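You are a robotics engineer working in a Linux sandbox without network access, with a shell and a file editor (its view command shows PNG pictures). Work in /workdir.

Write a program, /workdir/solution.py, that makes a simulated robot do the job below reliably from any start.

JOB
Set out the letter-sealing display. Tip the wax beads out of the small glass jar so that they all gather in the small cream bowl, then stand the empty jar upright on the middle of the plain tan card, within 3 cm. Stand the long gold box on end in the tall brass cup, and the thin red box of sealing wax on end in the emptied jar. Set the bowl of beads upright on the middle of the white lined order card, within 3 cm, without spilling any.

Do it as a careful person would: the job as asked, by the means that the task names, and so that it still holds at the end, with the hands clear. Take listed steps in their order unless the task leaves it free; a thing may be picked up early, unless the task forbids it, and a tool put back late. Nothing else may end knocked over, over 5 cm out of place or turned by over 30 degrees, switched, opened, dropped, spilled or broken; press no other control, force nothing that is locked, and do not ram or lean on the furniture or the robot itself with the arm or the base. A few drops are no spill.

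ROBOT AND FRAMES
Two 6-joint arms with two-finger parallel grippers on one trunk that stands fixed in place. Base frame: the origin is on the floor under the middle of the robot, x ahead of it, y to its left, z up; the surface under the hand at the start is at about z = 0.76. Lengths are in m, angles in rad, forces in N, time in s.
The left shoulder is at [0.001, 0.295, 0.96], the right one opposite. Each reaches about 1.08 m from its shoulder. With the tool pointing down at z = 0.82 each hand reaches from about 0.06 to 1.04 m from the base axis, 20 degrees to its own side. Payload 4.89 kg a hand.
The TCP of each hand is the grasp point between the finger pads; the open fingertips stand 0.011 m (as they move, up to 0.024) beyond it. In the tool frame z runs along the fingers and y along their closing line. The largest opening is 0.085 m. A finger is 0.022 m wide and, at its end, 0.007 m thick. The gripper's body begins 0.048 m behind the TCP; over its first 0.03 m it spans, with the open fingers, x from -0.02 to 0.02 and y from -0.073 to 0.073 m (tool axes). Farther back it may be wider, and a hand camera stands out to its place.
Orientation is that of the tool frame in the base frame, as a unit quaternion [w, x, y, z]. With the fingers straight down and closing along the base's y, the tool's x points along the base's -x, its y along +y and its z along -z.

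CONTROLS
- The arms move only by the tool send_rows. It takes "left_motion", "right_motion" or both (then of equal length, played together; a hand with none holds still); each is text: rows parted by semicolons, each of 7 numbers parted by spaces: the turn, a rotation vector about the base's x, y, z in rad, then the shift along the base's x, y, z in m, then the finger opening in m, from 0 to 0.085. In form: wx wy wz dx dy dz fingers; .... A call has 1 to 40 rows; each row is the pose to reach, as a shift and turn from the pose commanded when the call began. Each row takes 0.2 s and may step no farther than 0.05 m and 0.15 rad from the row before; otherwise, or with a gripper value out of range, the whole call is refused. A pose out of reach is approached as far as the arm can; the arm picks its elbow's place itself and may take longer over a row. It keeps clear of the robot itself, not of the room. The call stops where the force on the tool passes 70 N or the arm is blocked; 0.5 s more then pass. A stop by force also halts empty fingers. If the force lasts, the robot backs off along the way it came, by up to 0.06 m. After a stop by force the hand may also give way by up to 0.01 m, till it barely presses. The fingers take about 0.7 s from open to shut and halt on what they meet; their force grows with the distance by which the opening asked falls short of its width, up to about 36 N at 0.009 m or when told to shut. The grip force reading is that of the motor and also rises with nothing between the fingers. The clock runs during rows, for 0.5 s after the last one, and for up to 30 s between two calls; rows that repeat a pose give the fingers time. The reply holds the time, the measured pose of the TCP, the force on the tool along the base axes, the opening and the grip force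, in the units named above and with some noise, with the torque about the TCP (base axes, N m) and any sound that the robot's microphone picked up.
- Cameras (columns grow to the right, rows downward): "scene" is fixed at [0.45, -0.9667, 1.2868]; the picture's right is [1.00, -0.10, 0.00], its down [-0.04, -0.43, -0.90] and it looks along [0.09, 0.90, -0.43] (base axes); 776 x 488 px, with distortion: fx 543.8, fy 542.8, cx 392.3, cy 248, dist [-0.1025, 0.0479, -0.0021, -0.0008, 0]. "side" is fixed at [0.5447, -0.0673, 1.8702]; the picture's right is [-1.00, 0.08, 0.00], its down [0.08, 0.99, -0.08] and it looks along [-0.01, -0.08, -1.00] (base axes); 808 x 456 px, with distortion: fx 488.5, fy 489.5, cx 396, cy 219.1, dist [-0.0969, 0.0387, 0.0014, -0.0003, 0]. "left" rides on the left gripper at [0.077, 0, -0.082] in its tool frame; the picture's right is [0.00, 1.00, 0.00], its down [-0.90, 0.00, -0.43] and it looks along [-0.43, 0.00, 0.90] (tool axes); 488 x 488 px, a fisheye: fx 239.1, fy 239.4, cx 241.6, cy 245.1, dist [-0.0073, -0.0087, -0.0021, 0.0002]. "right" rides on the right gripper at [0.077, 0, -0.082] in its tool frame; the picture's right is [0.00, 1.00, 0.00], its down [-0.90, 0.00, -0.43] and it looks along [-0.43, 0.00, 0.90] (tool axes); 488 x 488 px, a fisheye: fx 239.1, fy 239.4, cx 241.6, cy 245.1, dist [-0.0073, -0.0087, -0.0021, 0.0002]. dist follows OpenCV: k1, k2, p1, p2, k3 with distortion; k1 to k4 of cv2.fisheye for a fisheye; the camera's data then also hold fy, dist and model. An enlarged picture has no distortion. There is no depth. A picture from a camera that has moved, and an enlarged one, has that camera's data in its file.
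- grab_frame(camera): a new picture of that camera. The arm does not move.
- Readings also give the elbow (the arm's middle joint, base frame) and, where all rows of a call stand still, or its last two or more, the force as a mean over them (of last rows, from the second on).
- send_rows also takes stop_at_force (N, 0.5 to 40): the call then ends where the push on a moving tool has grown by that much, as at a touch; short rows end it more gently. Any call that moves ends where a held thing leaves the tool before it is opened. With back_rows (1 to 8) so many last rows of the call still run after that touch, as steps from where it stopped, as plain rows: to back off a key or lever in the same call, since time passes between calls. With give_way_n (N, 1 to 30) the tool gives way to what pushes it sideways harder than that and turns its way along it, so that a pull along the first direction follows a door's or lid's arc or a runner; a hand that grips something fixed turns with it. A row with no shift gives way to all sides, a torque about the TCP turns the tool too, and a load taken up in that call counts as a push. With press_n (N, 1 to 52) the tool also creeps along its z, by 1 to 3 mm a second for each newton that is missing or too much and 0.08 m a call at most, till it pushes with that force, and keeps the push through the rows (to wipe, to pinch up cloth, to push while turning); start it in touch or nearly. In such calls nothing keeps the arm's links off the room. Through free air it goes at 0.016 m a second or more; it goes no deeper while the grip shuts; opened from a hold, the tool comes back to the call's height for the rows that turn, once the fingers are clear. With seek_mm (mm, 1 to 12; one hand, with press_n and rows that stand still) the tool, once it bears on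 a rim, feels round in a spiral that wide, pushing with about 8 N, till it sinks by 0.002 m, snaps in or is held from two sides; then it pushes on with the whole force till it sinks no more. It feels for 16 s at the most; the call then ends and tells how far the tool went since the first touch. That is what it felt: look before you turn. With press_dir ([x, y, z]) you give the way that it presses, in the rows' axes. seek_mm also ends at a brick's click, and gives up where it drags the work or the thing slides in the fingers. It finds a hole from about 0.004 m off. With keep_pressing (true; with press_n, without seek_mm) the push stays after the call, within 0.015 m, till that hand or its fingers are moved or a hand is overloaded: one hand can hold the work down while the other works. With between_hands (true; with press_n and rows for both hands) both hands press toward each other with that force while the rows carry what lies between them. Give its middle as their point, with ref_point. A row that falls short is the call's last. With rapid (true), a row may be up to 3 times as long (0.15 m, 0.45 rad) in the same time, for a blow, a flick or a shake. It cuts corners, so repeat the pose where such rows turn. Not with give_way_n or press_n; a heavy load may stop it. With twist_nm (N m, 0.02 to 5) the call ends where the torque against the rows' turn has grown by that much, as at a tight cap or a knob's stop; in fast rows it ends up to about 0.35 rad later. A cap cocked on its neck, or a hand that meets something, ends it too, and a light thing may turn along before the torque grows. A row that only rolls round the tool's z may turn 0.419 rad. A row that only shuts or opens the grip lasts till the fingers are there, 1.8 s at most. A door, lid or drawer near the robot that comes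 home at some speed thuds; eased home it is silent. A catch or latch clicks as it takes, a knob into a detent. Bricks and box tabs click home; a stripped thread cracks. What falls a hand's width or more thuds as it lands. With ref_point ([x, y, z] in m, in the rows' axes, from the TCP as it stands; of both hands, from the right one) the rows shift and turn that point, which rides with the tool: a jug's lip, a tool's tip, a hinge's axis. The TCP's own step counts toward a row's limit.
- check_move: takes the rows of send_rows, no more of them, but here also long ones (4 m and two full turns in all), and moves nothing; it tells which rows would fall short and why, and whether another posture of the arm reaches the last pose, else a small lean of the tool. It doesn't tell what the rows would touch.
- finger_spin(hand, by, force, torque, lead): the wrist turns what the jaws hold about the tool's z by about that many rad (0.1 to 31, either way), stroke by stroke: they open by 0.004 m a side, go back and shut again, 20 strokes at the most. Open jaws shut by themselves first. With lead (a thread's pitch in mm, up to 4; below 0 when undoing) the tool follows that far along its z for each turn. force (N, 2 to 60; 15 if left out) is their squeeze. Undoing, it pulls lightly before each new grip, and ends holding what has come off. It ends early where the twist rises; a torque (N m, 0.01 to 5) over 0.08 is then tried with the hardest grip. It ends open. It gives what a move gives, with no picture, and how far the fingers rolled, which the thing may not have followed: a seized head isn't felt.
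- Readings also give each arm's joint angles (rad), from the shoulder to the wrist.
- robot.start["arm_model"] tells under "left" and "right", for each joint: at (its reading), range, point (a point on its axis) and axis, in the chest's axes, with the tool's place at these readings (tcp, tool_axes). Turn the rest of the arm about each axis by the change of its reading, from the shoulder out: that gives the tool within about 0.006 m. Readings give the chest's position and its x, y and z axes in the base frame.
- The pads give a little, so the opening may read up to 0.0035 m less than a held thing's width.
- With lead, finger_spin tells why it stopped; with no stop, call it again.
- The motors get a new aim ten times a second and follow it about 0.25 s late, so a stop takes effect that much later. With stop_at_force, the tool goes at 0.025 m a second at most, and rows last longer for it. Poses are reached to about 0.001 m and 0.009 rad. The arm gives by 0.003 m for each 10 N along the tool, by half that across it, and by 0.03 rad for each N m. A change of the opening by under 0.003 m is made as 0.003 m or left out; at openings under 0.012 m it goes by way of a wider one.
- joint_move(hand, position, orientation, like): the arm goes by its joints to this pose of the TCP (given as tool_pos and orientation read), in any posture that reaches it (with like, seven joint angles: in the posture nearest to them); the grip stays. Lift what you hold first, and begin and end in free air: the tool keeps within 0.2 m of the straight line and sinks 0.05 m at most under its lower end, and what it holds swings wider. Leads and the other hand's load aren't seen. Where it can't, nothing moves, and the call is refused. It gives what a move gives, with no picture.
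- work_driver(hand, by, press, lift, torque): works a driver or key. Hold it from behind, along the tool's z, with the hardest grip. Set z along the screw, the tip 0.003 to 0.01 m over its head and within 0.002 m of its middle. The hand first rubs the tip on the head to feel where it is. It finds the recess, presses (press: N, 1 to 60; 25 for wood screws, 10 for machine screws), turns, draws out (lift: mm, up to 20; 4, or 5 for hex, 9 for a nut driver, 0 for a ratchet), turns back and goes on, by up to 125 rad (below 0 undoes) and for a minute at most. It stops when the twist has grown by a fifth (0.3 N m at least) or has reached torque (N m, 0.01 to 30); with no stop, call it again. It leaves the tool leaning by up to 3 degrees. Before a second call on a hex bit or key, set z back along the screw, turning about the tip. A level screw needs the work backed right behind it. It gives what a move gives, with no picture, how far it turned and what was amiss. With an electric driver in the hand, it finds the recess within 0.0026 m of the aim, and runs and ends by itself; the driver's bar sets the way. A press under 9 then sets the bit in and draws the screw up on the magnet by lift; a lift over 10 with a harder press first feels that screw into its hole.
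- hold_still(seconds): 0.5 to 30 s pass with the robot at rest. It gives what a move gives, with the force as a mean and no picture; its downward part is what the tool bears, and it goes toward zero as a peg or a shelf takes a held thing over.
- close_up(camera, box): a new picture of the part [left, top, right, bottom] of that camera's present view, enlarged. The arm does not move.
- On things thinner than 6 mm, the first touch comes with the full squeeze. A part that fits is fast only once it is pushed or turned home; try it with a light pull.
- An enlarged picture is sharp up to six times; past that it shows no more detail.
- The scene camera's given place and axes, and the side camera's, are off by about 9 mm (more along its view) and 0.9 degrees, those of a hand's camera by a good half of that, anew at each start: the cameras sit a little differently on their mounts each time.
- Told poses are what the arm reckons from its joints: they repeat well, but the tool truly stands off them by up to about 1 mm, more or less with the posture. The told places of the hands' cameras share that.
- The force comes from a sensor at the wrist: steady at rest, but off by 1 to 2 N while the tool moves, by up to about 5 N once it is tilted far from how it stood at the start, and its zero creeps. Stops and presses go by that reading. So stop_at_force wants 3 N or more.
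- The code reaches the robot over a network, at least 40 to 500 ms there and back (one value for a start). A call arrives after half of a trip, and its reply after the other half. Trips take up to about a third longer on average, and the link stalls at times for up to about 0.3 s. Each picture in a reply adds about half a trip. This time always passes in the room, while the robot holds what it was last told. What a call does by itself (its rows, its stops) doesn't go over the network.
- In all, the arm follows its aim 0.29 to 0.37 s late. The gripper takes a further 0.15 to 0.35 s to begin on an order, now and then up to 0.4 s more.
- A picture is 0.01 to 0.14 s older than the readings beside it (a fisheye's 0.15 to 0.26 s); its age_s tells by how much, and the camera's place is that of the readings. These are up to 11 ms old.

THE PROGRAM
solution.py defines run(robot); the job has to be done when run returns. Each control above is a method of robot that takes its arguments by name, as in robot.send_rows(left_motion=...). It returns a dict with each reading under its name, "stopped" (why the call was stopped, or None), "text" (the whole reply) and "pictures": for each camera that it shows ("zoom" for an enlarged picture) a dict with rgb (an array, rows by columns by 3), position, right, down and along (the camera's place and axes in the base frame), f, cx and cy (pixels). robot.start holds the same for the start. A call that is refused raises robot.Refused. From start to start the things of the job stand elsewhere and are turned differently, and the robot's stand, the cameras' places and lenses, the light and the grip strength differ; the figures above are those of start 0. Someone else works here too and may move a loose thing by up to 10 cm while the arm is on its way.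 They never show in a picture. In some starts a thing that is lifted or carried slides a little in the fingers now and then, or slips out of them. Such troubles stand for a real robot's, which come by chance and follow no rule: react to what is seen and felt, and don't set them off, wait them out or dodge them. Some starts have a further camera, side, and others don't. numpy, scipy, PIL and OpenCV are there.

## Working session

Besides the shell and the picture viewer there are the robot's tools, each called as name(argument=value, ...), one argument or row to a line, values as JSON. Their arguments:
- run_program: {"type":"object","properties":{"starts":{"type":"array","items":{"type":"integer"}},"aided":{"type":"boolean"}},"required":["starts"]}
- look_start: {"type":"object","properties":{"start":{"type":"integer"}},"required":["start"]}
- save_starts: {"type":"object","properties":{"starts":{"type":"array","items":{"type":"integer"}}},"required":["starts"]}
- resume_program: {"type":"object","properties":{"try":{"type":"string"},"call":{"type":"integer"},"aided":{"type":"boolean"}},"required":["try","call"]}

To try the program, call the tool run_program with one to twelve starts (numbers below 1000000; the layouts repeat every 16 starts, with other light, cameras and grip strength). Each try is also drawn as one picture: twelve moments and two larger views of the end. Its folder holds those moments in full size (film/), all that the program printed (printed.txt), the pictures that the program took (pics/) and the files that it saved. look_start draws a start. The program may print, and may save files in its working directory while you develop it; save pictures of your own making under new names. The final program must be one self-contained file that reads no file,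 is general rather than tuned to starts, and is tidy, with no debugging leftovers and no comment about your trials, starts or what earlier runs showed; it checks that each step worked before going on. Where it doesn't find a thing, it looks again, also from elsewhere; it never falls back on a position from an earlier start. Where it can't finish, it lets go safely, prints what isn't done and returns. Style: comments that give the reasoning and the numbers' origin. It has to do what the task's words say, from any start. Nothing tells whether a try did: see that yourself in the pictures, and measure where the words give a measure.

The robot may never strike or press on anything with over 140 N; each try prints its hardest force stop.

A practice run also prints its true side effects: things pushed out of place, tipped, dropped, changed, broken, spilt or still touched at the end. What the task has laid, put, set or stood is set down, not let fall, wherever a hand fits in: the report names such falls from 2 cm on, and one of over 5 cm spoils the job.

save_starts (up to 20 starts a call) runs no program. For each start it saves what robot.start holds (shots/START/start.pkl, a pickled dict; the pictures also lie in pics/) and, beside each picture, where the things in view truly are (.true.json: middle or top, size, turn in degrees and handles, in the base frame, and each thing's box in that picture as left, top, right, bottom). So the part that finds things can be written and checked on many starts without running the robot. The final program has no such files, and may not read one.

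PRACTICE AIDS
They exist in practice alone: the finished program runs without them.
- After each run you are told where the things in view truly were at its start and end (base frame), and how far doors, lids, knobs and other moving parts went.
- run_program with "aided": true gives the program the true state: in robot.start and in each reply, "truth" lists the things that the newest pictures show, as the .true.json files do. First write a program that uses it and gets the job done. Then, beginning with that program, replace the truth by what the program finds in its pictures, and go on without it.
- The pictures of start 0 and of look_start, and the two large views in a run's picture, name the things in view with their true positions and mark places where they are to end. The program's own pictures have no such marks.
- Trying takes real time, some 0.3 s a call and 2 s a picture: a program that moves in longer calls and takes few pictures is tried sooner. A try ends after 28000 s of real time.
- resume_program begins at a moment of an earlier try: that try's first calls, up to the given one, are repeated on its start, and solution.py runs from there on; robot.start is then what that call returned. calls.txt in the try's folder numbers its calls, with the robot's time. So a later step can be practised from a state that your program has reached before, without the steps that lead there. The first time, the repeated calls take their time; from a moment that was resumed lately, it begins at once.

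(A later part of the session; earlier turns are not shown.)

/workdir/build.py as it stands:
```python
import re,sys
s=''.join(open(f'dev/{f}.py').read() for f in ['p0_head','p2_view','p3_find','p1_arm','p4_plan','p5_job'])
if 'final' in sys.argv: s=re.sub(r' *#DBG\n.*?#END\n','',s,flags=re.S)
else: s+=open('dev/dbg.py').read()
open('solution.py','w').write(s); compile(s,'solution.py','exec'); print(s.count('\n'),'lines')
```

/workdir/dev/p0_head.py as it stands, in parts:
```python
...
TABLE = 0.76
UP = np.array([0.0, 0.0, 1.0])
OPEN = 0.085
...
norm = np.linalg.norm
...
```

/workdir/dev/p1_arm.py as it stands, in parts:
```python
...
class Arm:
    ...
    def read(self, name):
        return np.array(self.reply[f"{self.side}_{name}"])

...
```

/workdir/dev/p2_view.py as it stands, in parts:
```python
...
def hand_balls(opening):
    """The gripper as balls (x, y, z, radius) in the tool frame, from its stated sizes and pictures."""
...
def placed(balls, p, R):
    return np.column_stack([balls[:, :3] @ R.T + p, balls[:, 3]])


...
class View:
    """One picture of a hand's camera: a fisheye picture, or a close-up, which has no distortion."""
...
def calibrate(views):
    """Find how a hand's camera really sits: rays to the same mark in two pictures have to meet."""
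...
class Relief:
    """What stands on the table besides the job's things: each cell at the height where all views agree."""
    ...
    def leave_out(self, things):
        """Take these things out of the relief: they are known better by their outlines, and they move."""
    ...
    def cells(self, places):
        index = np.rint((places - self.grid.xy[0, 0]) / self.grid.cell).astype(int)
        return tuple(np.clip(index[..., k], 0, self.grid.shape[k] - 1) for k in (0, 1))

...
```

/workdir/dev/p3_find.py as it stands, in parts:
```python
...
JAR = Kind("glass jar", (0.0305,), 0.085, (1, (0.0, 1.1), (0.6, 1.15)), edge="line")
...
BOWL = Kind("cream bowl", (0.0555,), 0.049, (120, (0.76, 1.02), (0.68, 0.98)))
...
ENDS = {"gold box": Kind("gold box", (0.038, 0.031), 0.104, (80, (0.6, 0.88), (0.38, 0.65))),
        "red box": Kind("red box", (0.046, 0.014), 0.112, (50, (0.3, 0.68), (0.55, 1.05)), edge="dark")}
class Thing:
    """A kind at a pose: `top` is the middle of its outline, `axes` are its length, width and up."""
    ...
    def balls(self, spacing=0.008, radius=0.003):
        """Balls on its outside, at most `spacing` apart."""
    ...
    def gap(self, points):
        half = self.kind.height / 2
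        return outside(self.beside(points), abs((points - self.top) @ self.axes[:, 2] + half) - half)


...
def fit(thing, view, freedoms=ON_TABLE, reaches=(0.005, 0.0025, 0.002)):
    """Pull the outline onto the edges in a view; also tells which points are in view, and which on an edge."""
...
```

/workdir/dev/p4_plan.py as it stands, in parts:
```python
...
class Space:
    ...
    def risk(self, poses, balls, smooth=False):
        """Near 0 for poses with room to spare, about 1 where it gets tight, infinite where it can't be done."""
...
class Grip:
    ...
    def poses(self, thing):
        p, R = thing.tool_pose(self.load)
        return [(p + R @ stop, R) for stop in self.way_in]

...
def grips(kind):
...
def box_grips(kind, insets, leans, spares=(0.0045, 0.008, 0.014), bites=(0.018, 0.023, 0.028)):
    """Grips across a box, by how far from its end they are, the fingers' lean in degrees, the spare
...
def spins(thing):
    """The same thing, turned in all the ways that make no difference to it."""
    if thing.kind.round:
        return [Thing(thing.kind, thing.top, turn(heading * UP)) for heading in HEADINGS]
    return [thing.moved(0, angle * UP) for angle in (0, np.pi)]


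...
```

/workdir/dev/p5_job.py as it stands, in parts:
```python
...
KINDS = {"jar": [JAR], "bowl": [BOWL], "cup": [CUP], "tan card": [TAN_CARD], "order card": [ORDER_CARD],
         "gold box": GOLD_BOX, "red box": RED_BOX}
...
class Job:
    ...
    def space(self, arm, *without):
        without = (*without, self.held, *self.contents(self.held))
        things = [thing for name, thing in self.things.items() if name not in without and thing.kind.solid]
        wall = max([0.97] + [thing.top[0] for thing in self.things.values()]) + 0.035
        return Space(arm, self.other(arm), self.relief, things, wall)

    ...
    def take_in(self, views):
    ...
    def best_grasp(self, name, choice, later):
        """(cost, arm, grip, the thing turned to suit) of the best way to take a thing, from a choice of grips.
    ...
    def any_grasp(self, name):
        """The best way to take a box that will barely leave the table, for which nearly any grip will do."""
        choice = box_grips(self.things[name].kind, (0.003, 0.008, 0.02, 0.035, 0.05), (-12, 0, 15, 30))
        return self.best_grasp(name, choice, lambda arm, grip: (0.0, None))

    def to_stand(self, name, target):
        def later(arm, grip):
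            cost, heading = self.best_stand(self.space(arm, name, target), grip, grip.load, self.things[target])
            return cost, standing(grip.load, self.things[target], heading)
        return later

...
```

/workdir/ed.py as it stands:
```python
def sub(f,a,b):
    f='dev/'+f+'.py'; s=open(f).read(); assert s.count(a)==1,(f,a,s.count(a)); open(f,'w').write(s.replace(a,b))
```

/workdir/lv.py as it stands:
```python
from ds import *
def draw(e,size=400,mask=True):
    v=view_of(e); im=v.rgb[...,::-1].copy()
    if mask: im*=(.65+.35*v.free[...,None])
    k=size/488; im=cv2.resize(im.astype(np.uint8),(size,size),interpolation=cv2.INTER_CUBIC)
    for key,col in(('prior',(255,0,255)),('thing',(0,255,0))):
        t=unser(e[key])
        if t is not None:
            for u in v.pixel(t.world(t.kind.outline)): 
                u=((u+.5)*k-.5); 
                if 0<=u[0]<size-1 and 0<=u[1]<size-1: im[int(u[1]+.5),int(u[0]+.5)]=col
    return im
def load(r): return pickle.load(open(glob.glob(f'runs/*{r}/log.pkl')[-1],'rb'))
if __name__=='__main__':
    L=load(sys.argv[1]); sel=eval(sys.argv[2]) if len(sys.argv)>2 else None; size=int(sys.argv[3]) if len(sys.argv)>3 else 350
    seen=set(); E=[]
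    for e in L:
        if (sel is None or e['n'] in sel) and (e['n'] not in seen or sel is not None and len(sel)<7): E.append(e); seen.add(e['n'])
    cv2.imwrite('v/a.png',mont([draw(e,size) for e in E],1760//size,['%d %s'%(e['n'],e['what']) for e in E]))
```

View /workdir/runs/026_start142/film.png

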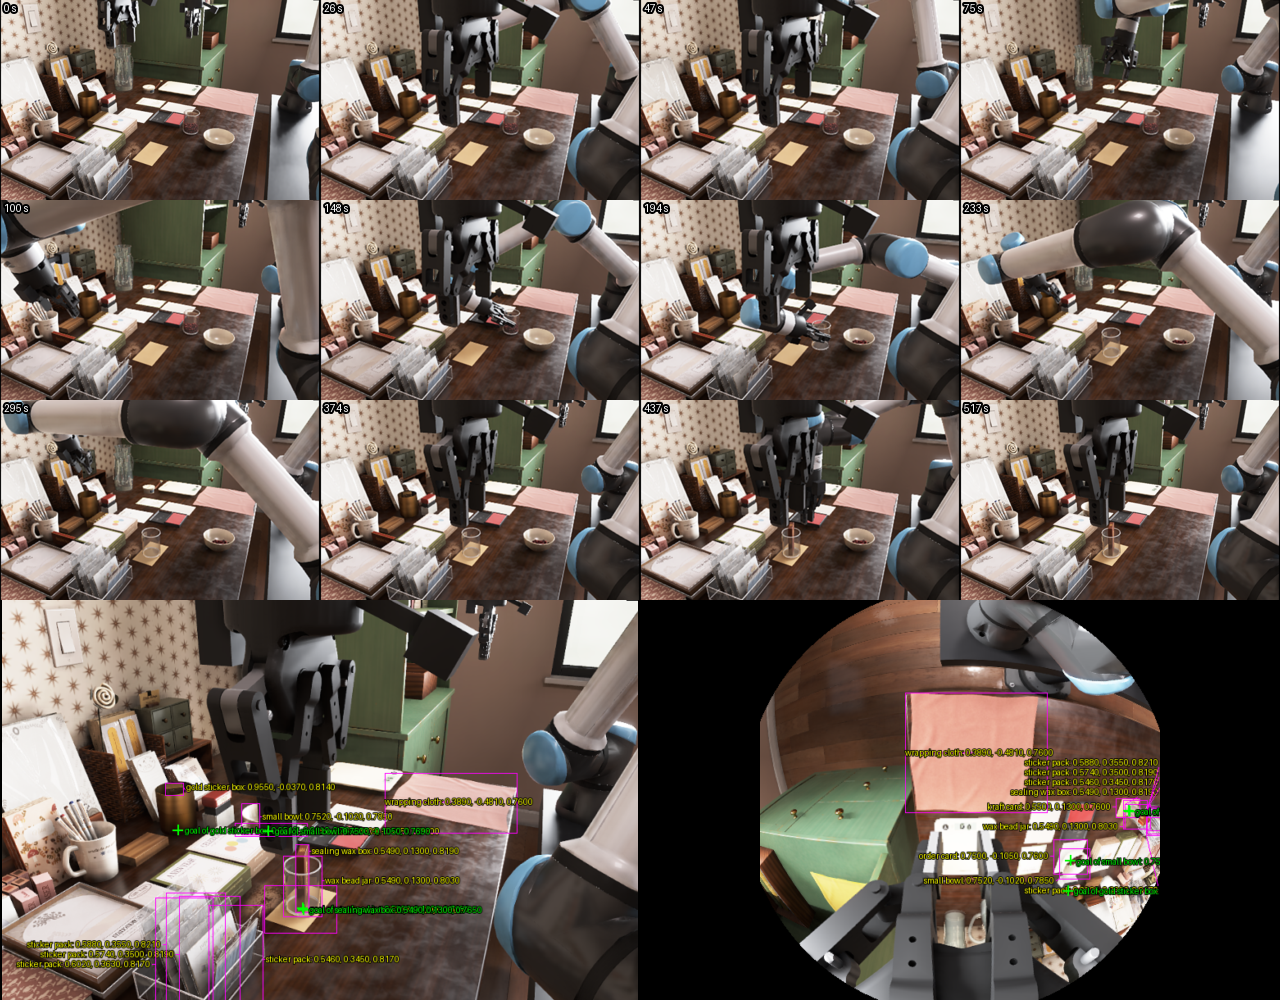

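```bash
cd /workdir && cat lv2.py && python lv2.py 480 026_start142:109:spot 026_start142:118:spot 026_start142:132:held 026_start142:148:spot; sed -n 108,135p runs/026_start142/calls.txt | cut -c1-260
```

```text
from lv import *
# python lv2.py size run:n[:what],... 
size=int(sys.argv[1]); ims=[]; labs=[]; C={}
for a in sys.argv[2:]:
    r,ns,*w=a.split(':'); L=C.setdefault(r,None) or load(r); C[r]=L
    for n in map(int,ns.split(',')):
        e=[e for e in L if e['n']==n and (not w or e['what']==w[0])][0]; ims.append(draw(e,size)); labs.append('%s %d %s'%(r[-7:],n,e['what']))
cv2.imwrite('v/a.png',mont(ims,min(len(ims),1760//size),labs))
108 240.2 s hold_still
109 240.4 s grab_frame
110 243.8 s send_rows
111 246.6 s send_rows
112 249.4 s send_rows
113 250.6 s send_rows
114 251.8 s hold_still
115 252.1 s grab_frame
116 255.2 s send_rows
117 256.4 s hold_still
118 256.6 s grab_frame
119 261.2 s send_rows
120 264.5 s send_rows
121 267.2 s send_rows
122 268.5 s send_rows
123 269.7 s hold_still
124 270.0 s grab_frame
125 273.0 s send_rows
126 274.3 s hold_still
127 274.5 s grab_frame
128 279.0 s send_rows
129 281.2 s send_rows
130 282.4 s hold_still
131 282.7 s grab_frame
132 283.1 s close_up
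133 286.9 s send_rows
134 288.2 s hold_still
135 288.4 s grab_frame
```

View /workdir/v/a.png

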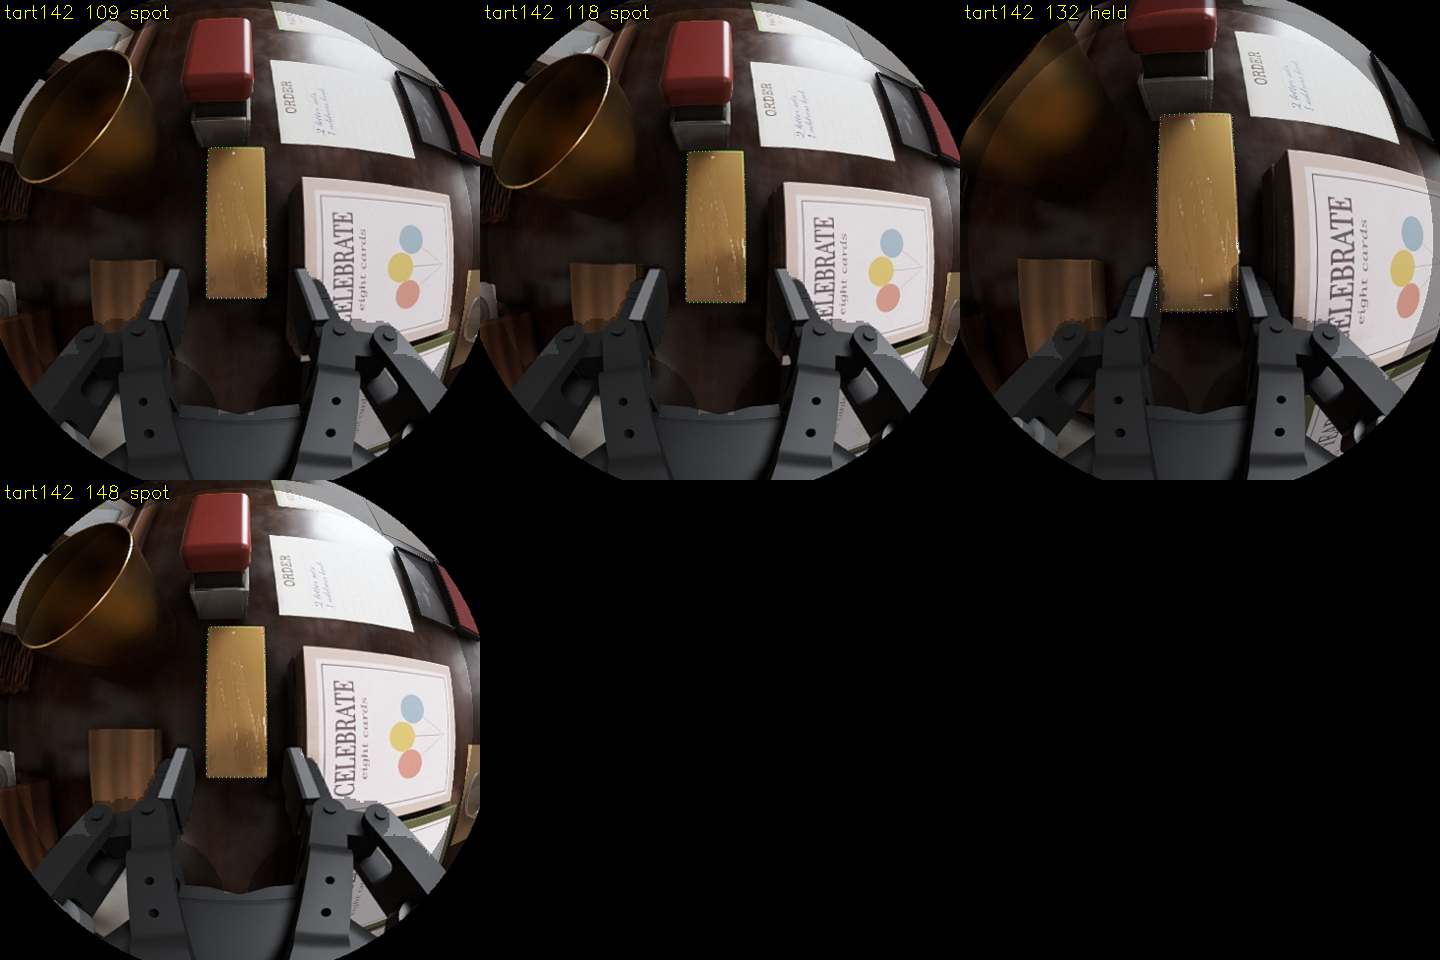

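```bash
cd /workdir && cat xb.sh dev/resume.py dev/x2.py; cat > dev/x3.py <<'EOF'
def experiment(robot):
    s = robot.start
    print(s['left_tool_pos'], s['left_width'], s['left_wrist_force'])
    for k in range(15):
        r = robot.send_rows(left_motion="0 0 0 0 0 -0.003 0.052;0 0 0 0 0 -0.003 0.052;0 0 0 0 0 -0.003 0.052")
        print(np.round(r['left_tool_pos'], 4), r['left_width'], r['left_wrist_force'], r['left_wrist_torque'], r['stopped'])
        if norm(np.array(r['left_wrist_force']) - s['left_wrist_force']) > 9: break
    robot.grab_frame(camera='left')
    robot.grab_frame(camera='scene')
    for t in r.get('truth', []): print(t['name'], t.get('centre', t.get('top')), t.get('size'), t.get('turn'))
EOF
sh xb.sh x3
```

```text
python build.py && cat dev/resume.py dev/$1.py >> solution.py

import json, glob
class Fake:
    def __init__(s, robot, start): s.r = robot; s.start = start; s.Refused = robot.Refused
    def __getattr__(s, k): return getattr(s.r, k)
def resumed(robot, folder):
    st = pickle.load(open('/workdir/shots/%d/start.pkl' % (int(folder.split('start')[1]) % 16), 'rb'))
    st['chest position'] = robot.start['chest position']
    job = Job(Fake(robot, st)); views = []
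    for arm in job.arms:
        own = []
        for f in sorted(glob.glob('/workdir/runs/%s/pics/*_%s.json' % (folder, arm.side)))[1:10]:
            pic = json.load(open(f)); pic['rgb'] = cv2.imread(f[:-4] + 'png')[..., ::-1]
            own.append(View(pic, arm.camera, np.zeros(6), OPEN))
        arm.mount = calibrate(own); views += own
    job.take_in(views)
    reply = robot.hold_still(seconds=0.5)
    for arm in job.arms:
        arm.reply = reply; arm.p, arm.R = arm.measured(); arm.opening = min(OPEN, arm.width)
    return job
def jar_done(job):
    job.poured = True; job.things['jar'] = Thing(JAR, job.things['tan card'].top + JAR.height * UP)
def holding(job, arm, name, grip, panel):
    arm.grip, arm.load, arm.opening = grip, grip.load, grip.width - 0.01
    job.things[name] = min(spins(job.things[name]), key=lambda s: norm(turn_of(s.axes @ grip.load.carried(*arm.pose).axes.T)))
    job.held, job.panel = name, panel
def rounds(job, n):
    for _ in range(n):
        if job.attempt(job.advance): break
def run(robot):
    try: experiment(Spy(robot))
    finally:
        say('end'); pickle.dump(LOG, open('log.pkl', 'wb'))
def experiment(robot):
    job = resumed(robot, '020_start100'); jar_done(job); arm = job.arms[0]
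    holding(job, arm, 'gold box', box_grips(GOLD_BOX[0], [0.006], [29], [0.0045], [0.018])[0], 0.03707)
    job.check_load(arm)
    arm.go([(arm.p + 0.13 * UP, arm.R)], speed=0.1)
    for x, y, heading, lean, up in ((.76, .1, 0, 29, 1), (.7, -.1, 30, 20, 1), (.6, -.2, 70, 10, 1), (.55, -.3, 120, 0, 1), (.6, -.1, 180, 0, 1), (.8, -.1, 0, 15, 0), (.85, -.05, 20, 25, 0), (.6, 0.05, 40, 30, 0)):
        try: arm.go(job.space(arm).route((np.array([x, y, 1.06]), leaning(rad(heading), rad(lean), up))), speed=0.15, spin=0.5)
        except Trouble as t: say('skip', t); continue
        job.check_load(arm)
1712 lines
```

resume_program(
  try="026_start142",
  call=109,
  aided=true,
)

```text
start 142: the program ran to its end; ended at 263 s after 17 calls; force stops 0; side effects: card box is still touched; picture: runs/027_start142/film.png
truly, at the start (base frame, m): wax bead jar middle [0.468, -0.075, 0.802], turned 6.0 degrees; small bowl middle [0.341, -0.002, 0.784], turned -25.0 degrees; kraft card middle [0.55, 0.13, 0.76], turned -93.0 degrees; gold sticker box middle [0.859, 0.02, 0.775], turned -179.0 degrees; brass cup top [0.951, -0.032, 0.764], turned 179.0 degrees; sealing wax box middle [0.862, 0.222, 0.783], turned -90.0 degrees; bead jar top [0.468, -0.075, 0.764], turned 6.0 degrees; order card middle [0.75, -0.105, 0.76], turned -88.0 degrees; sticker pack middle [0.632, 0.332, 0.825], turned -90.0 degrees; sticker pack middle [0.574, 0.35, 0.819], turned -90.0 degrees; sticker pack middle [0.588, 0.355, 0.821], turned -90.0 degrees; sticker pack middle [0.546, 0.345, 0.817], turned -90.0 degrees; sticker pack middle [0.659, 0.334, 0.822], turned -90.0 degrees; sticker pack middle [0.616, 0.348, 0.817], turned -90.0 degrees; sticker pack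 middle [0.645, 0.345, 0.819], turned -90.0 degrees; sticker pack middle [0.602, 0.363, 0.817], turned -90.0 degrees
truly, at the end (base frame, m): wax bead jar middle [0.549, 0.13, 0.803], turned 98.0 degrees; small bowl middle [0.341, -0.002, 0.784], turned -25.0 degrees; kraft card middle [0.55, 0.13, 0.76], turned -93.0 degrees; gold sticker box middle [0.859, 0.02, 0.775], turned -179.0 degrees; brass cup top [0.951, -0.032, 0.764], turned 179.0 degrees; sealing wax box middle [0.862, 0.222, 0.783], turned -90.0 degrees; bead jar top [0.549, 0.13, 0.765], turned 98.0 degrees; order card middle [0.75, -0.105, 0.76], turned -88.0 degrees; wooden stamp block middle [0.943, 0.1, 0.77], turned -89.0 degrees; greeting card box middle [0.747, 0.052, 0.793], turned -89.0 degrees; greeting card box middle [0.748, 0.052, 0.771], turned -90.0 degrees; brass cup middle [0.951, -0.032, 0.81], turned 179.0 degrees; stamp frame middle [0.87, -0.08, 0.781], slid to -0.0 (shut 0.0, open 0.014); self inking stamp middle [0.87, -0.08, 0.808], turned -90.0 degrees; greeting card box middle [0.733, 0.171, 0.793], turned -90.0 degrees; greeting card box middle [0.733, 0.171, 0.771], turned -90.0 degrees
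truly, parts that move: postal scale tare button slides from 0 (shut) to 2 (open) mm: -0 at the start, -0 to -0 on the way, -0 at the end; stamp frame slides from 0 (shut) to 14 (open) mm: -0 at the start, -0 to -0 on the way, -0 at the end
[0.8575, 0.0674, 0.8378] 0.0524 [-1.4, -1.1, 0.3]
[0.8573 0.0675 0.835 ] 0.0524 [-1.5, -1.1, 0.1] [0.14, -0.19, 0.15] None
[0.8573 0.0673 0.833 ] 0.0524 [-1.4, -1.0, 0.1] [0.12, -0.18, 0.15] None
[0.8573 0.0674 0.8294] 0.0524 [-1.4, -1.2, 0.0] [0.14, -0.18, 0.16] None
[0.8572 0.0675 0.8266] 0.0524 [-1.5, -0.8, 0.5] [0.15, -0.21, 0.16] None
[0.8574 0.0674 0.8234] 0.0524 [-1.6, -0.8, 0.2] [0.12, -0.22, 0.17] None
[0.8571 0.0675 0.8202] 0.0524 [-1.3, -1.1, 0.3] [0.15, -0.18, 0.15] None
[0.8577 0.0673 0.818 ] 0.052 [-0.1, -0.9, 2.4] [0.12, -0.14, 0.16] None
[0.8573 0.0678 0.8144] 0.0524 [-0.6, -1.0, -0.1] [0.12, -0.11, 0.1] None
[0.8573 0.0678 0.8115] 0.0524 [-1.3, -1.1, 0.2] [0.17, -0.17, 0.14] None
[0.8573 0.0679 0.8087] 0.0524 [-1.2, -1.2, 0.2] [0.17, -0.16, 0.13] None
[0.8573 0.0678 0.8056] 0.0524 [-1.3, -0.5, 0.2] [0.08, -0.18, 0.14] None
[0.8575 0.0679 0.8027] 0.0524 [-1.4, -1.0, 0.3] [0.14, -0.19, 0.16] None
[0.8574 0.0677 0.7997] 0.0524 [-1.3, -0.8, 0.3] [0.12, -0.18, 0.14] None
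[0.8575 0.0678 0.7967] 0.0524 [-1.5, -1.0, 0.2] [0.16, -0.23, 0.17] None
[0.858  0.0678 0.7947] 0.052 [-0.1, -1.3, 2.7] [0.13, -0.16, 0.2] None
wax bead jar [0.549, 0.13, 0.803] [0.064, 0.064, 0.085] None
small bowl [0.341, -0.002, 0.784] [0.112, 0.109, 0.049] None
kraft card [0.55, 0.13, 0.76] [0.127, 0.076, 0.001] None
gold sticker box [0.859, 0.02, 0.775] [0.038, 0.1, 0.031] None
brass cup [0.951, -0.032, 0.764] [0.06, 0.06] None
sealing wax box [0.862, 0.222, 0.783] [0.014, 0.108, 0.046] None
bead jar [0.549, 0.13, 0.765] [0.044, 0.044] None
order card [0.75, -0.105, 0.76] [0.105, 0.148, 0.001] None
wooden stamp block [0.943, 0.1, 0.77] [0.104, 0.058, 0.02] None
greeting card box [0.747, 0.052, 0.793] [0.114, 0.14, 0.022] None
greeting card box [0.749, 0.052, 0.771] [0.114, 0.14, 0.022] None
brass cup [0.951, -0.032, 0.81] [0.086, 0.086, 0.1] None
stamp frame [0.87, -0.08, 0.781] None None
self inking stamp [0.87, -0.08, 0.808] [0.07, 0.04, 0.072] None
greeting card box [0.733, 0.171, 0.793] [0.114, 0.14, 0.022] None
greeting card box [0.733, 0.171, 0.771] [0.114, 0.14, 0.022] None
```

```bash
cd /workdir && python build.py && cat > off.py <<'EOF'
# offline job from a run's survey pictures
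import os; os.environ['OMP_NUM_THREADS']='1'
import sys, json, glob, pickle
src=''.join(open(f'/workdir/dev/{f}.py').read() for f in ['p0_head','p2_view','p3_find','p1_arm','p4_plan','p5_job'])
exec(src)
def note(*a,**k): pass
np.set_printoptions(precision=4, suppress=True, linewidth=170)
class Fk:
    Refused=Exception
    def __init__(s,st): s.start=st
def offline(folder):
    st = pickle.load(open('/workdir/shots/%d/start.pkl' % (int(folder.split('start')[1]) % 16), 'rb'))
    job = Job(Fk(st)); views = []
    for arm in job.arms:
        own = []
        for f in sorted(glob.glob('/workdir/runs/%s/pics/*_%s.json' % (folder, arm.side)))[1:10]:
            pic = json.load(open(f)); pic['rgb'] = cv2.imread(f[:-4] + 'png')[..., ::-1]
            own.append(View(pic, arm.camera, np.zeros(6), OPEN))
        arm.mount = calibrate(own); views += own
    job.take_in(views); job.views=views
    return job
def jar_done(job):
    job.poured = True; job.things['jar'] = Thing(JAR, job.things['tan card'].top + JAR.height * UP)
EOF
cat > t38.py <<'EOF'
exec(open('off.py').read())
job=offline('026_start142'); jar_done(job)
name='gold box'; arm=job.arms[1]; sp=job.space(arm,name); later=job.to_stand(name,'cup')
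th=job.things[name]; print(th.top, th.axes)
for inset in (0.002,0.006):
  for bite in (0.023,0.028):
    for spare in (0.0045,0.008,0.014):
        g=box_grips(th.kind,[inset],[29],[spare],[bite])[0]
        for s in spins(th):
            r=sp.risk(g.poses(s),hand_balls(g.opening))
            if r<np.inf: print(inset,bite,spare,'grip %.2f risk %.2f later %.2f'%(g.cost,r,later(arm,g)[0]), 'small gap %.4f'%sp.last[1][hand_balls(0.05).shape[0]*0:][:len(hand_balls(0.05))][hand_balls(0.05)[:,3]<0.01].min(), 'sum %.2f'%(g.cost+r+later(arm,g)[0]))
for z in (0.77,0.78,0.79,0.8,0.805):
    print(z,[round(1000*float(job.relief.gap(np.array([[x,0.06,z]]))[0])) for x in np.arange(0.805,0.93,0.005)])
EOF
python t38.py
```

```text
1712 lines
[0.8579 0.0198 0.791 ] [[-0.0016 -1.      0.    ]
 [ 1.     -0.0016  0.    ]
 [ 0.      0.      1.    ]]
0.002 0.023 0.014 grip 1.82 risk 3.82 later 0.83 small gap -0.0015 sum 6.47
0.002 0.028 0.014 grip 1.52 risk 6.54 later 0.84 small gap -0.0039 sum 8.89
0.006 0.023 0.014 grip 1.36 risk 3.82 later 1.37 small gap -0.0015 sum 6.55
0.006 0.028 0.014 grip 1.06 risk 6.54 later 1.37 small gap -0.0039 sum 8.97
0.77 [8, 7, 2, 2, 1, 7, 12, 17, 22, 27, 32, 37, 42, 47, 42, 37, 33, 29, 24, 20, 17, 13, 12, 9, 2]
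0.78 [8, 7, 2, 2, 1, 7, 12, 17, 22, 27, 32, 37, 42, 47, 42, 37, 33, 29, 24, 20, 17, 13, 12, 9, 2]
0.79 [8, 7, 2, 2, 1, 7, 12, 17, 22, 27, 32, 37, 42, 47, 44, 39, 35, 31, 26, 23, 20, 17, 16, 13, 10]
0.8 [8, 7, 2, 2, 1, 7, 12, 17, 22, 27, 32, 37, 42, 47, 47, 42, 39, 35, 32, 29, 26, 24, 21, 20, 18]
0.805 [8, 7, 2, 2, 2, 9, 13, 18, 23, 27, 32, 37, 42, 47, 49, 45, 42, 38, 35, 32, 30, 28, 25, 24, 22]
```

```bash
cd /workdir && cat > t38.py <<'EOF'
exec(open('off.py').read())
job=offline('026_start142'); jar_done(job)
name='gold box'; arm=job.arms[1]; sp=job.space(arm,name); later=job.to_stand(name,'cup')
th=job.things[name]
for bite in (0.018,0.023,0.028):
    for spare in (0.0045,0.008,0.014):
        g=box_grips(th.kind,[0.002],[29],[spare],[bite])[0]
        s=spins(th)[1]
        r=sp.risk(g.poses(s),hand_balls(g.opening)); k=sp.last[1].argmin(); b=hand_balls(g.opening)
        print(bite,spare,r,sp.last[1].min(),k,b[min(k,len(b)-1)],placed(b,*g.poses(s)[-1])[min(k,len(b)-1)])
R=job.relief
i0,j0=R.cells(np.array([0.79,-0.04])); i1,j1=R.cells(np.array([0.86,0.13]))
for i in range(i0,i1):
    print('%.4f'%R.grid.xy[i,0,0],''.join(('%x'%min(15,R.layer[i,j]) if R.sure[i,j] else '.') for j in range(j0,j1)))
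EOF
python t38.py
```

```text
0.018 0.0045 inf -0.004000000081956386 15 [-0.0035  0.0318  0.0123  0.0035] [0.8261 0.0649 0.7859 0.0035]
0.018 0.008 inf -0.004000000081956386 15 [-0.0035  0.0335  0.0118  0.0035] [0.8243 0.0651 0.7864 0.0035]
0.018 0.014 3.5910712368992463 -0.0015000001378357411 0 [-0.0075  0.0295  0.0172  0.0035] [0.8283 0.066  0.7797 0.0035]
0.023 0.0045 inf -0.004000000081956386 15 [-0.0035  0.0318  0.0123  0.0035] [0.8261 0.0649 0.7809 0.0035]
0.023 0.008 inf -0.004000000081956386 15 [-0.0035  0.0335  0.0118  0.0035] [0.8243 0.0651 0.7814 0.0035]
0.023 0.014 3.8240815389069454 -0.0015000001378357411 0 [-0.0075  0.0295  0.0172  0.0035] [0.8283 0.066  0.7747 0.0035]
0.028 0.0045 inf -0.004000000081956386 15 [-0.0035  0.0318  0.0123  0.0035] [0.8261 0.0649 0.7759 0.0035]
0.028 0.008 inf -0.004000000081956386 15 [-0.0035  0.0335  0.0118  0.0035] [0.8243 0.0651 0.7764 0.0035]
0.028 0.014 6.539743135071778 -0.0038772669553296035 25 [-0.008   0.033  -0.0243  0.006 ] [0.8248 0.0866 0.8057 0.006 ]
0.7913 ............9.99.....9.999...9.9.99.999.9.99..9.99999....99.99...999
0.7938 ............9.99.....99999..99.9.99.999.9999..9.999.9....99.99...999
0.7963 ............9.99.....9.99..9.999999.99..9.99..99..9.9....99.999.....
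0.7988 ............9.99.......99999...9.99.99..9..99.99.99.9....99.9.999...
0.8013 ............9.99............99999.999.9..99.99.99..9.....99.99999999
0.8038 ............9.99......999999999999999999.99999999........99.99...999
0.8063 ..............99.........................................99999999999
0.8088 ..............99.........................................999999.9999
0.8113 ..............99.........................................99999..8888
0.8138 ..............999999999999999999999999999999999999999999999999......
0.8163 ..............9999999999999999999999999999999999999999999999.9......
0.8188 ..............99..........................................9.99......
0.8213 .............999999999999999999999999999999999999999999999999.......
0.8238 ............88.899999999999999999998888888998899999999988.99........
0.8263 .............999999999999999999999999999999999999......99...........
0.8288 ....................................888.88888.8.....................
0.8313 ....................................................................
0.8337 ....................................................................
0.8363 ....................................................................
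0.8387 ....................................................................
0.8413 ....................................................................
0.8438 ....................................................................
0.8463 ....................................................................
0.8488 ....................................................................
0.8513 ....................................................................
0.8538 6...................................................................
0.8563 6...................................................................
0.8588 6...................................................................
```

```bash
cd /workdir && cat ed.py && cat > t39.py <<'EOF'
exec(open('off.py').read())
import copy
def desc(g):
    c,arm,grip,th=g
    if arm is None: return 'INF'
    p,R=grip.poses(th)[-1]
    return '%.1f %s o%.0f l%.0f z%.0f'%(c,arm.side[0],1000*grip.opening,np.degrees(np.arccos(-R[2,2])),1000*(p[2]-TABLE))
for f in sys.argv[1:]:
    cache='/tmp/views_%s.pkl'%f
    job=offline(f) if not os.path.exists(cache) else None
    if job is None:
        st = pickle.load(open('/workdir/shots/%d/start.pkl' % (int(f.split('start')[1]) % 16), 'rb')); job=Job(Fk(st))
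        d=pickle.load(open(cache,'rb')); job.relief=Relief.__new__(Relief); job.relief.layer,job.relief.sure=d['layer'],d['sure']
        job.things={n:Thing(KINDS[n][k],t,a) for n,(k,t,a) in d['things'].items()}; job.relief.leave_out([])
    else:
        pickle.dump(dict(layer=job.relief.layer,sure=job.relief.sure,things={n:(KINDS[n].index(t.kind),t.top,t.axes) for n,t in job.things.items()}),open(cache,'wb'))
    out=[f[-3:]]
    out.append('jar '+desc(job.best_grasp('jar',grips(JAR),job.to_pour))); jar_done(job)
    for name,target in (('gold box','cup'),('red box','jar')):
        other,=set(ENDS)-{name}
        gap=job.things[name].gap(job.things[other].balls(0.01,0)[:,:3]).min() if other in job.things else 1
        out.append('%s gap%.0f %s any %s'%(name[:4],1000*gap,desc(job.best_grasp(name,grips(job.things[name].kind),job.to_stand(name,target))),desc(job.any_grasp(name))))
        if name=='gold box': del job.things[name]
    out.append('bowl '+desc(job.best_grasp('bowl',grips(BOWL),job.to_stand('bowl','order card'))))
    print(' | '.join(out),flush=True)
EOF
A=$(ls runs | grep -E "^026_start1(39|4[0-6])"); B=$(ls runs | grep -E "^026_start1(4[7-9]|50)|^025_start13[5-8]")
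(python t39.py $A > /tmp/a0.txt &  python t39.py $B > /tmp/b0.txt; wait); cat /tmp/a0.txt /tmp/b0.txt
```

```text
def sub(f,a,b):
    f='dev/'+f+'.py'; s=open(f).read(); assert s.count(a)==1,(f,a,s.count(a)); open(f,'w').write(s.replace(a,b))
139 | jar 1.7 r o85 l60 z52 | gold gap105 4.5 l o46 l29 z28 any 2.2 r o52 l12 z28 | red  gap1000 2.2 r o28 l22 z45 any 0.6 l o28 l12 z44 | bowl 0.3 r o22 l13 z48
140 | jar 1.1 r o85 l60 z52 | gold gap13 9.2 r o42 l29 z38 any 5.5 l o42 l12 z33 | red  gap1000 2.3 r o28 l22 z45 any 0.6 l o28 l12 z44 | bowl 0.3 r o22 l13 z48
141 | jar 2.4 l o85 l52 z52 | gold gap11 INF any 7.2 l o42 l12 z28 | red  gap1000 2.4 r o28 l29 z45 any 0.6 l o28 l12 z44 | bowl 0.3 r o22 l13 z48
142 | jar 1.1 r o85 l60 z52 | gold gap145 6.7 l o52 l29 z33 any 4.3 l o52 l12 z28 | red  gap1000 3.2 r o22 l36 z49 any 0.6 l o28 l12 z44 | bowl 0.3 r o22 l13 z48
143 | jar 2.4 r o85 l60 z52 | gold gap44 5.3 r o52 l22 z38 any 1.3 l o52 l12 z33 | red  gap1000 1.8 l o28 l22 z45 any 1.0 l o28 l15 z44 | bowl 0.3 r o22 l13 z48
144 | jar 1.0 r o85 l60 z52 | gold gap37 6.1 r o52 l29 z38 any 1.2 r o52 l30 z28 | red  gap1000 2.2 r o28 l22 z45 any 1.2 l o28 l30 z45 | bowl 0.3 l o22 l13 z48
145 | jar 1.9 r o85 l60 z52 | gold gap13 9.5 r o42 l29 z38 any 5.9 l o42 l12 z28 | red  gap1000 2.3 r o28 l22 z45 any 0.6 l o28 l12 z44 | bowl 0.3 r o22 l13 z48
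146 | jar 1.6 r o85 l60 z52 | gold gap12 INF any 6.1 l o42 l12 z28 | red  gap1000 2.2 r o28 l22 z45 any 0.6 l o28 l12 z44 | bowl 0.3 r o22 l13 z48
135 | jar 1.9 l o85 l60 z52 | gold gap12 INF any 6.1 l o42 l12 z28 | red  gap1000 2.2 r o28 l22 z45 any 0.6 l o28 l12 z44 | bowl 0.3 r o22 l13 z48
136 | jar 2.0 l o85 l60 z52 | gold gap13 9.9 r o42 l29 z38 any 6.4 l o42 l12 z28 | red  gap1000 2.2 r o28 l22 z45 any 0.6 l o28 l12 z44 | bowl 0.3 r o22 l13 z48
137 | jar 1.2 r o85 l60 z52 | gold gap12 10.4 r o42 l29 z38 any 5.2 l o42 l12 z28 | red  gap1000 2.6 r o28 l29 z45 any 0.6 l o28 l12 z44 | bowl 0.3 r o22 l13 z48
138 | jar 1.6 r o85 l60 z52 | gold gap28 4.6 r o52 l29 z33 any 1.4 r o52 l12 z28 | red  gap1000 2.2 r o28 l22 z45 any 0.7 l o28 l12 z44 | bowl 0.3 r o22 l13 z48
147 | jar 1.1 r o85 l60 z52 | gold gap66 5.3 r o52 l22 z38 any 1.8 r o52 l12 z38 | red  gap1000 2.3 r o28 l22 z45 any 0.7 l o28 l12 z44 | bowl 0.3 r o22 l13 z48
148 | jar 0.9 r o85 l60 z52 | gold gap12 INF any 6.7 l o42 l12 z28 | red  gap1000 2.3 r o28 l29 z45 any 0.6 l o28 l12 z44 | bowl 0.3 r o22 l13 z48
149 | jar 2.1 l o85 l60 z52 | gold gap11 INF any 6.6 l o42 l12 z28 | red  gap1000 3.3 r o22 l36 z44 any 0.6 l o28 l12 z44 | bowl 0.2 r o22 l13 z48
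150 | jar 2.1 l o85 l60 z52 | gold gap88 5.6 r o52 l22 z38 any 1.6 l o52 l12 z33 | red  gap1000 3.4 r o28 l36 z54 any 0.6 l o28 l12 z44 | bowl 0.2 r o22 l13 z48
```

```bash
cd /workdir && python - <<'EOF'
from ed import sub
sub('p2_view', """        solid = [sure & (layer >= k) for k in range(len(self.heights))]
""", """        # Plain faces only match along their edges and print; a gap too narrow for a finger is filled in.
        solid = [cv2.morphologyEx(np.uint8(sure & (layer >= k)), cv2.MORPH_CLOSE, np.ones((5, 5))) > 0
                 for k in range(len(self.heights))]
""")
sub('p4_plan', """        # The relief is good to 4 mm: by that much a finger may seem to overlap it and still fit.
        if gap.min() < -0.004 or""", """        # The relief is good to two cells: by that much a finger may seem to overlap it and still fit.
        if gap.min() < -0.005 or""")
EOF
A=$(ls runs | grep -E "^026_start1(39|4[0-6])"); B=$(ls runs | grep -E "^026_start1(4[7-9]|50)|^025_start13[5-8]")
(python t39.py $A > /tmp/a1.txt &  python t39.py $B > /tmp/b1.txt; wait); cat /tmp/a1.txt /tmp/b1.txt
```

```text
139 | jar 1.7 r o85 l60 z52 | gold gap105 4.5 l o46 l29 z28 any 2.2 l o52 l15 z33 | red  gap1000 2.2 r o28 l22 z45 any 0.6 l o28 l12 z44 | bowl 0.3 r o22 l13 z48
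140 | jar 1.1 r o85 l60 z52 | gold gap13 9.2 r o42 l29 z38 any 5.5 l o42 l12 z33 | red  gap1000 2.3 r o28 l22 z45 any 0.6 l o28 l12 z44 | bowl 0.3 r o22 l13 z48
141 | jar 2.4 l o85 l52 z52 | gold gap11 11.9 r o42 l29 z33 any 7.2 l o42 l12 z28 | red  gap1000 2.4 r o28 l29 z45 any 0.6 l o28 l12 z44 | bowl 0.3 r o22 l13 z48
142 | jar 1.1 r o85 l60 z52 | gold gap145 10.0 l o42 l29 z33 any 5.0 l o42 l12 z28 | red  gap1000 3.2 r o22 l36 z49 any 0.6 l o28 l12 z44 | bowl 0.3 r o22 l13 z48
143 | jar 2.4 r o85 l60 z52 | gold gap44 5.3 r o52 l22 z38 any 1.3 l o52 l12 z33 | red  gap1000 1.8 l o28 l22 z45 any 1.0 l o28 l15 z44 | bowl 0.3 r o22 l13 z48
144 | jar 1.0 r o85 l60 z52 | gold gap37 6.2 r o52 l22 z38 any 1.2 r o52 l30 z28 | red  gap1000 2.2 r o28 l22 z45 any 1.2 l o28 l30 z45 | bowl 0.3 l o22 l13 z48
145 | jar 1.9 r o85 l60 z52 | gold gap13 9.6 r o42 l29 z33 any 5.9 l o42 l12 z28 | red  gap1000 2.3 r o28 l22 z45 any 0.6 l o28 l12 z44 | bowl 0.3 r o22 l13 z48
146 | jar 1.6 r o85 l60 z52 | gold gap12 11.4 r o42 l29 z33 any 6.1 l o42 l12 z28 | red  gap1000 2.2 r o28 l22 z45 any 0.6 l o28 l12 z44 | bowl 0.3 r o22 l13 z48
135 | jar 1.9 l o85 l60 z52 | gold gap12 11.6 r o42 l29 z33 any 6.1 l o42 l12 z28 | red  gap1000 2.2 r o28 l22 z45 any 0.6 l o28 l12 z44 | bowl 0.3 r o22 l13 z48
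136 | jar 2.0 l o85 l60 z52 | gold gap13 10.0 r o42 l29 z33 any 6.4 l o42 l12 z28 | red  gap1000 2.2 r o28 l22 z45 any 0.6 l o28 l12 z44 | bowl 0.3 r o22 l13 z48
137 | jar 1.2 r o85 l60 z52 | gold gap12 10.4 r o42 l29 z38 any 5.2 l o42 l12 z28 | red  gap1000 2.6 r o28 l29 z45 any 0.6 l o28 l12 z44 | bowl 0.3 r o22 l13 z48
138 | jar 1.6 r o85 l60 z52 | gold gap28 4.7 r o46 l29 z38 any 1.4 r o52 l12 z28 | red  gap1000 2.2 r o28 l22 z45 any 0.7 l o28 l12 z44 | bowl 0.3 r o22 l13 z48
147 | jar 1.1 r o85 l60 z52 | gold gap66 5.6 r o52 l22 z38 any 1.8 r o52 l12 z38 | red  gap1000 2.3 r o28 l22 z45 any 0.7 l o28 l12 z44 | bowl 0.3 r o22 l13 z48
148 | jar 0.9 r o85 l60 z52 | gold gap12 11.2 r o42 l29 z33 any 6.7 l o42 l12 z28 | red  gap1000 2.3 r o28 l29 z45 any 0.6 l o28 l12 z44 | bowl 0.3 r o22 l13 z48
149 | jar 2.1 l o85 l60 z52 | gold gap11 INF any 6.6 l o42 l12 z28 | red  gap1000 3.3 r o22 l36 z44 any 0.6 l o28 l12 z44 | bowl 0.2 r o22 l13 z48
150 | jar 2.1 l o85 l60 z52 | gold gap88 5.6 r o52 l22 z38 any 1.7 l o52 l12 z38 | red  gap1000 3.4 r o28 l36 z54 any 0.6 l o28 l12 z44 | bowl 0.2 r o22 l13 z48
```

```bash
cd /workdir; ls runs | sed 's/_start.*//' | uniq -c | tr '\n' ' '; grep -H -E "held thing left" runs/*/log.txt | grep STOP | cut -c1-120
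```

```text
      1 002       1 003       3 004      11 005       1 006       1 007       1 008       1 009       3 010       8 011       1 012       4 013       6 014       1 015       1 016       8 017       1 018       1 019      10 020       1 021       1 022       1 023       1 024      12 025      12 026       1 027 runs/008_start0/log.txt:#138 t272 STOP send_rows stopped in row 8 (right hand): the held thing left the tool; the comman
runs/011_start0/log.txt:#412 t727 STOP send_rows stopped in row 5 (right hand): the held thing left the tool; the comman
runs/013_start6/log.txt:#213 t368 STOP send_rows stopped in row 8 (right hand): the held thing left the tool; the comman
runs/014_start15/log.txt:#204 t384 STOP send_rows stopped in row 7 (right hand): the held thing left the tool; the comma
runs/026_start142/log.txt:#133 t287 STOP send_rows stopped in row 14 (left hand): the held thing left the tool; the comm
```

```bash
cd /workdir && python build.py
```

```text
1714 lines
```

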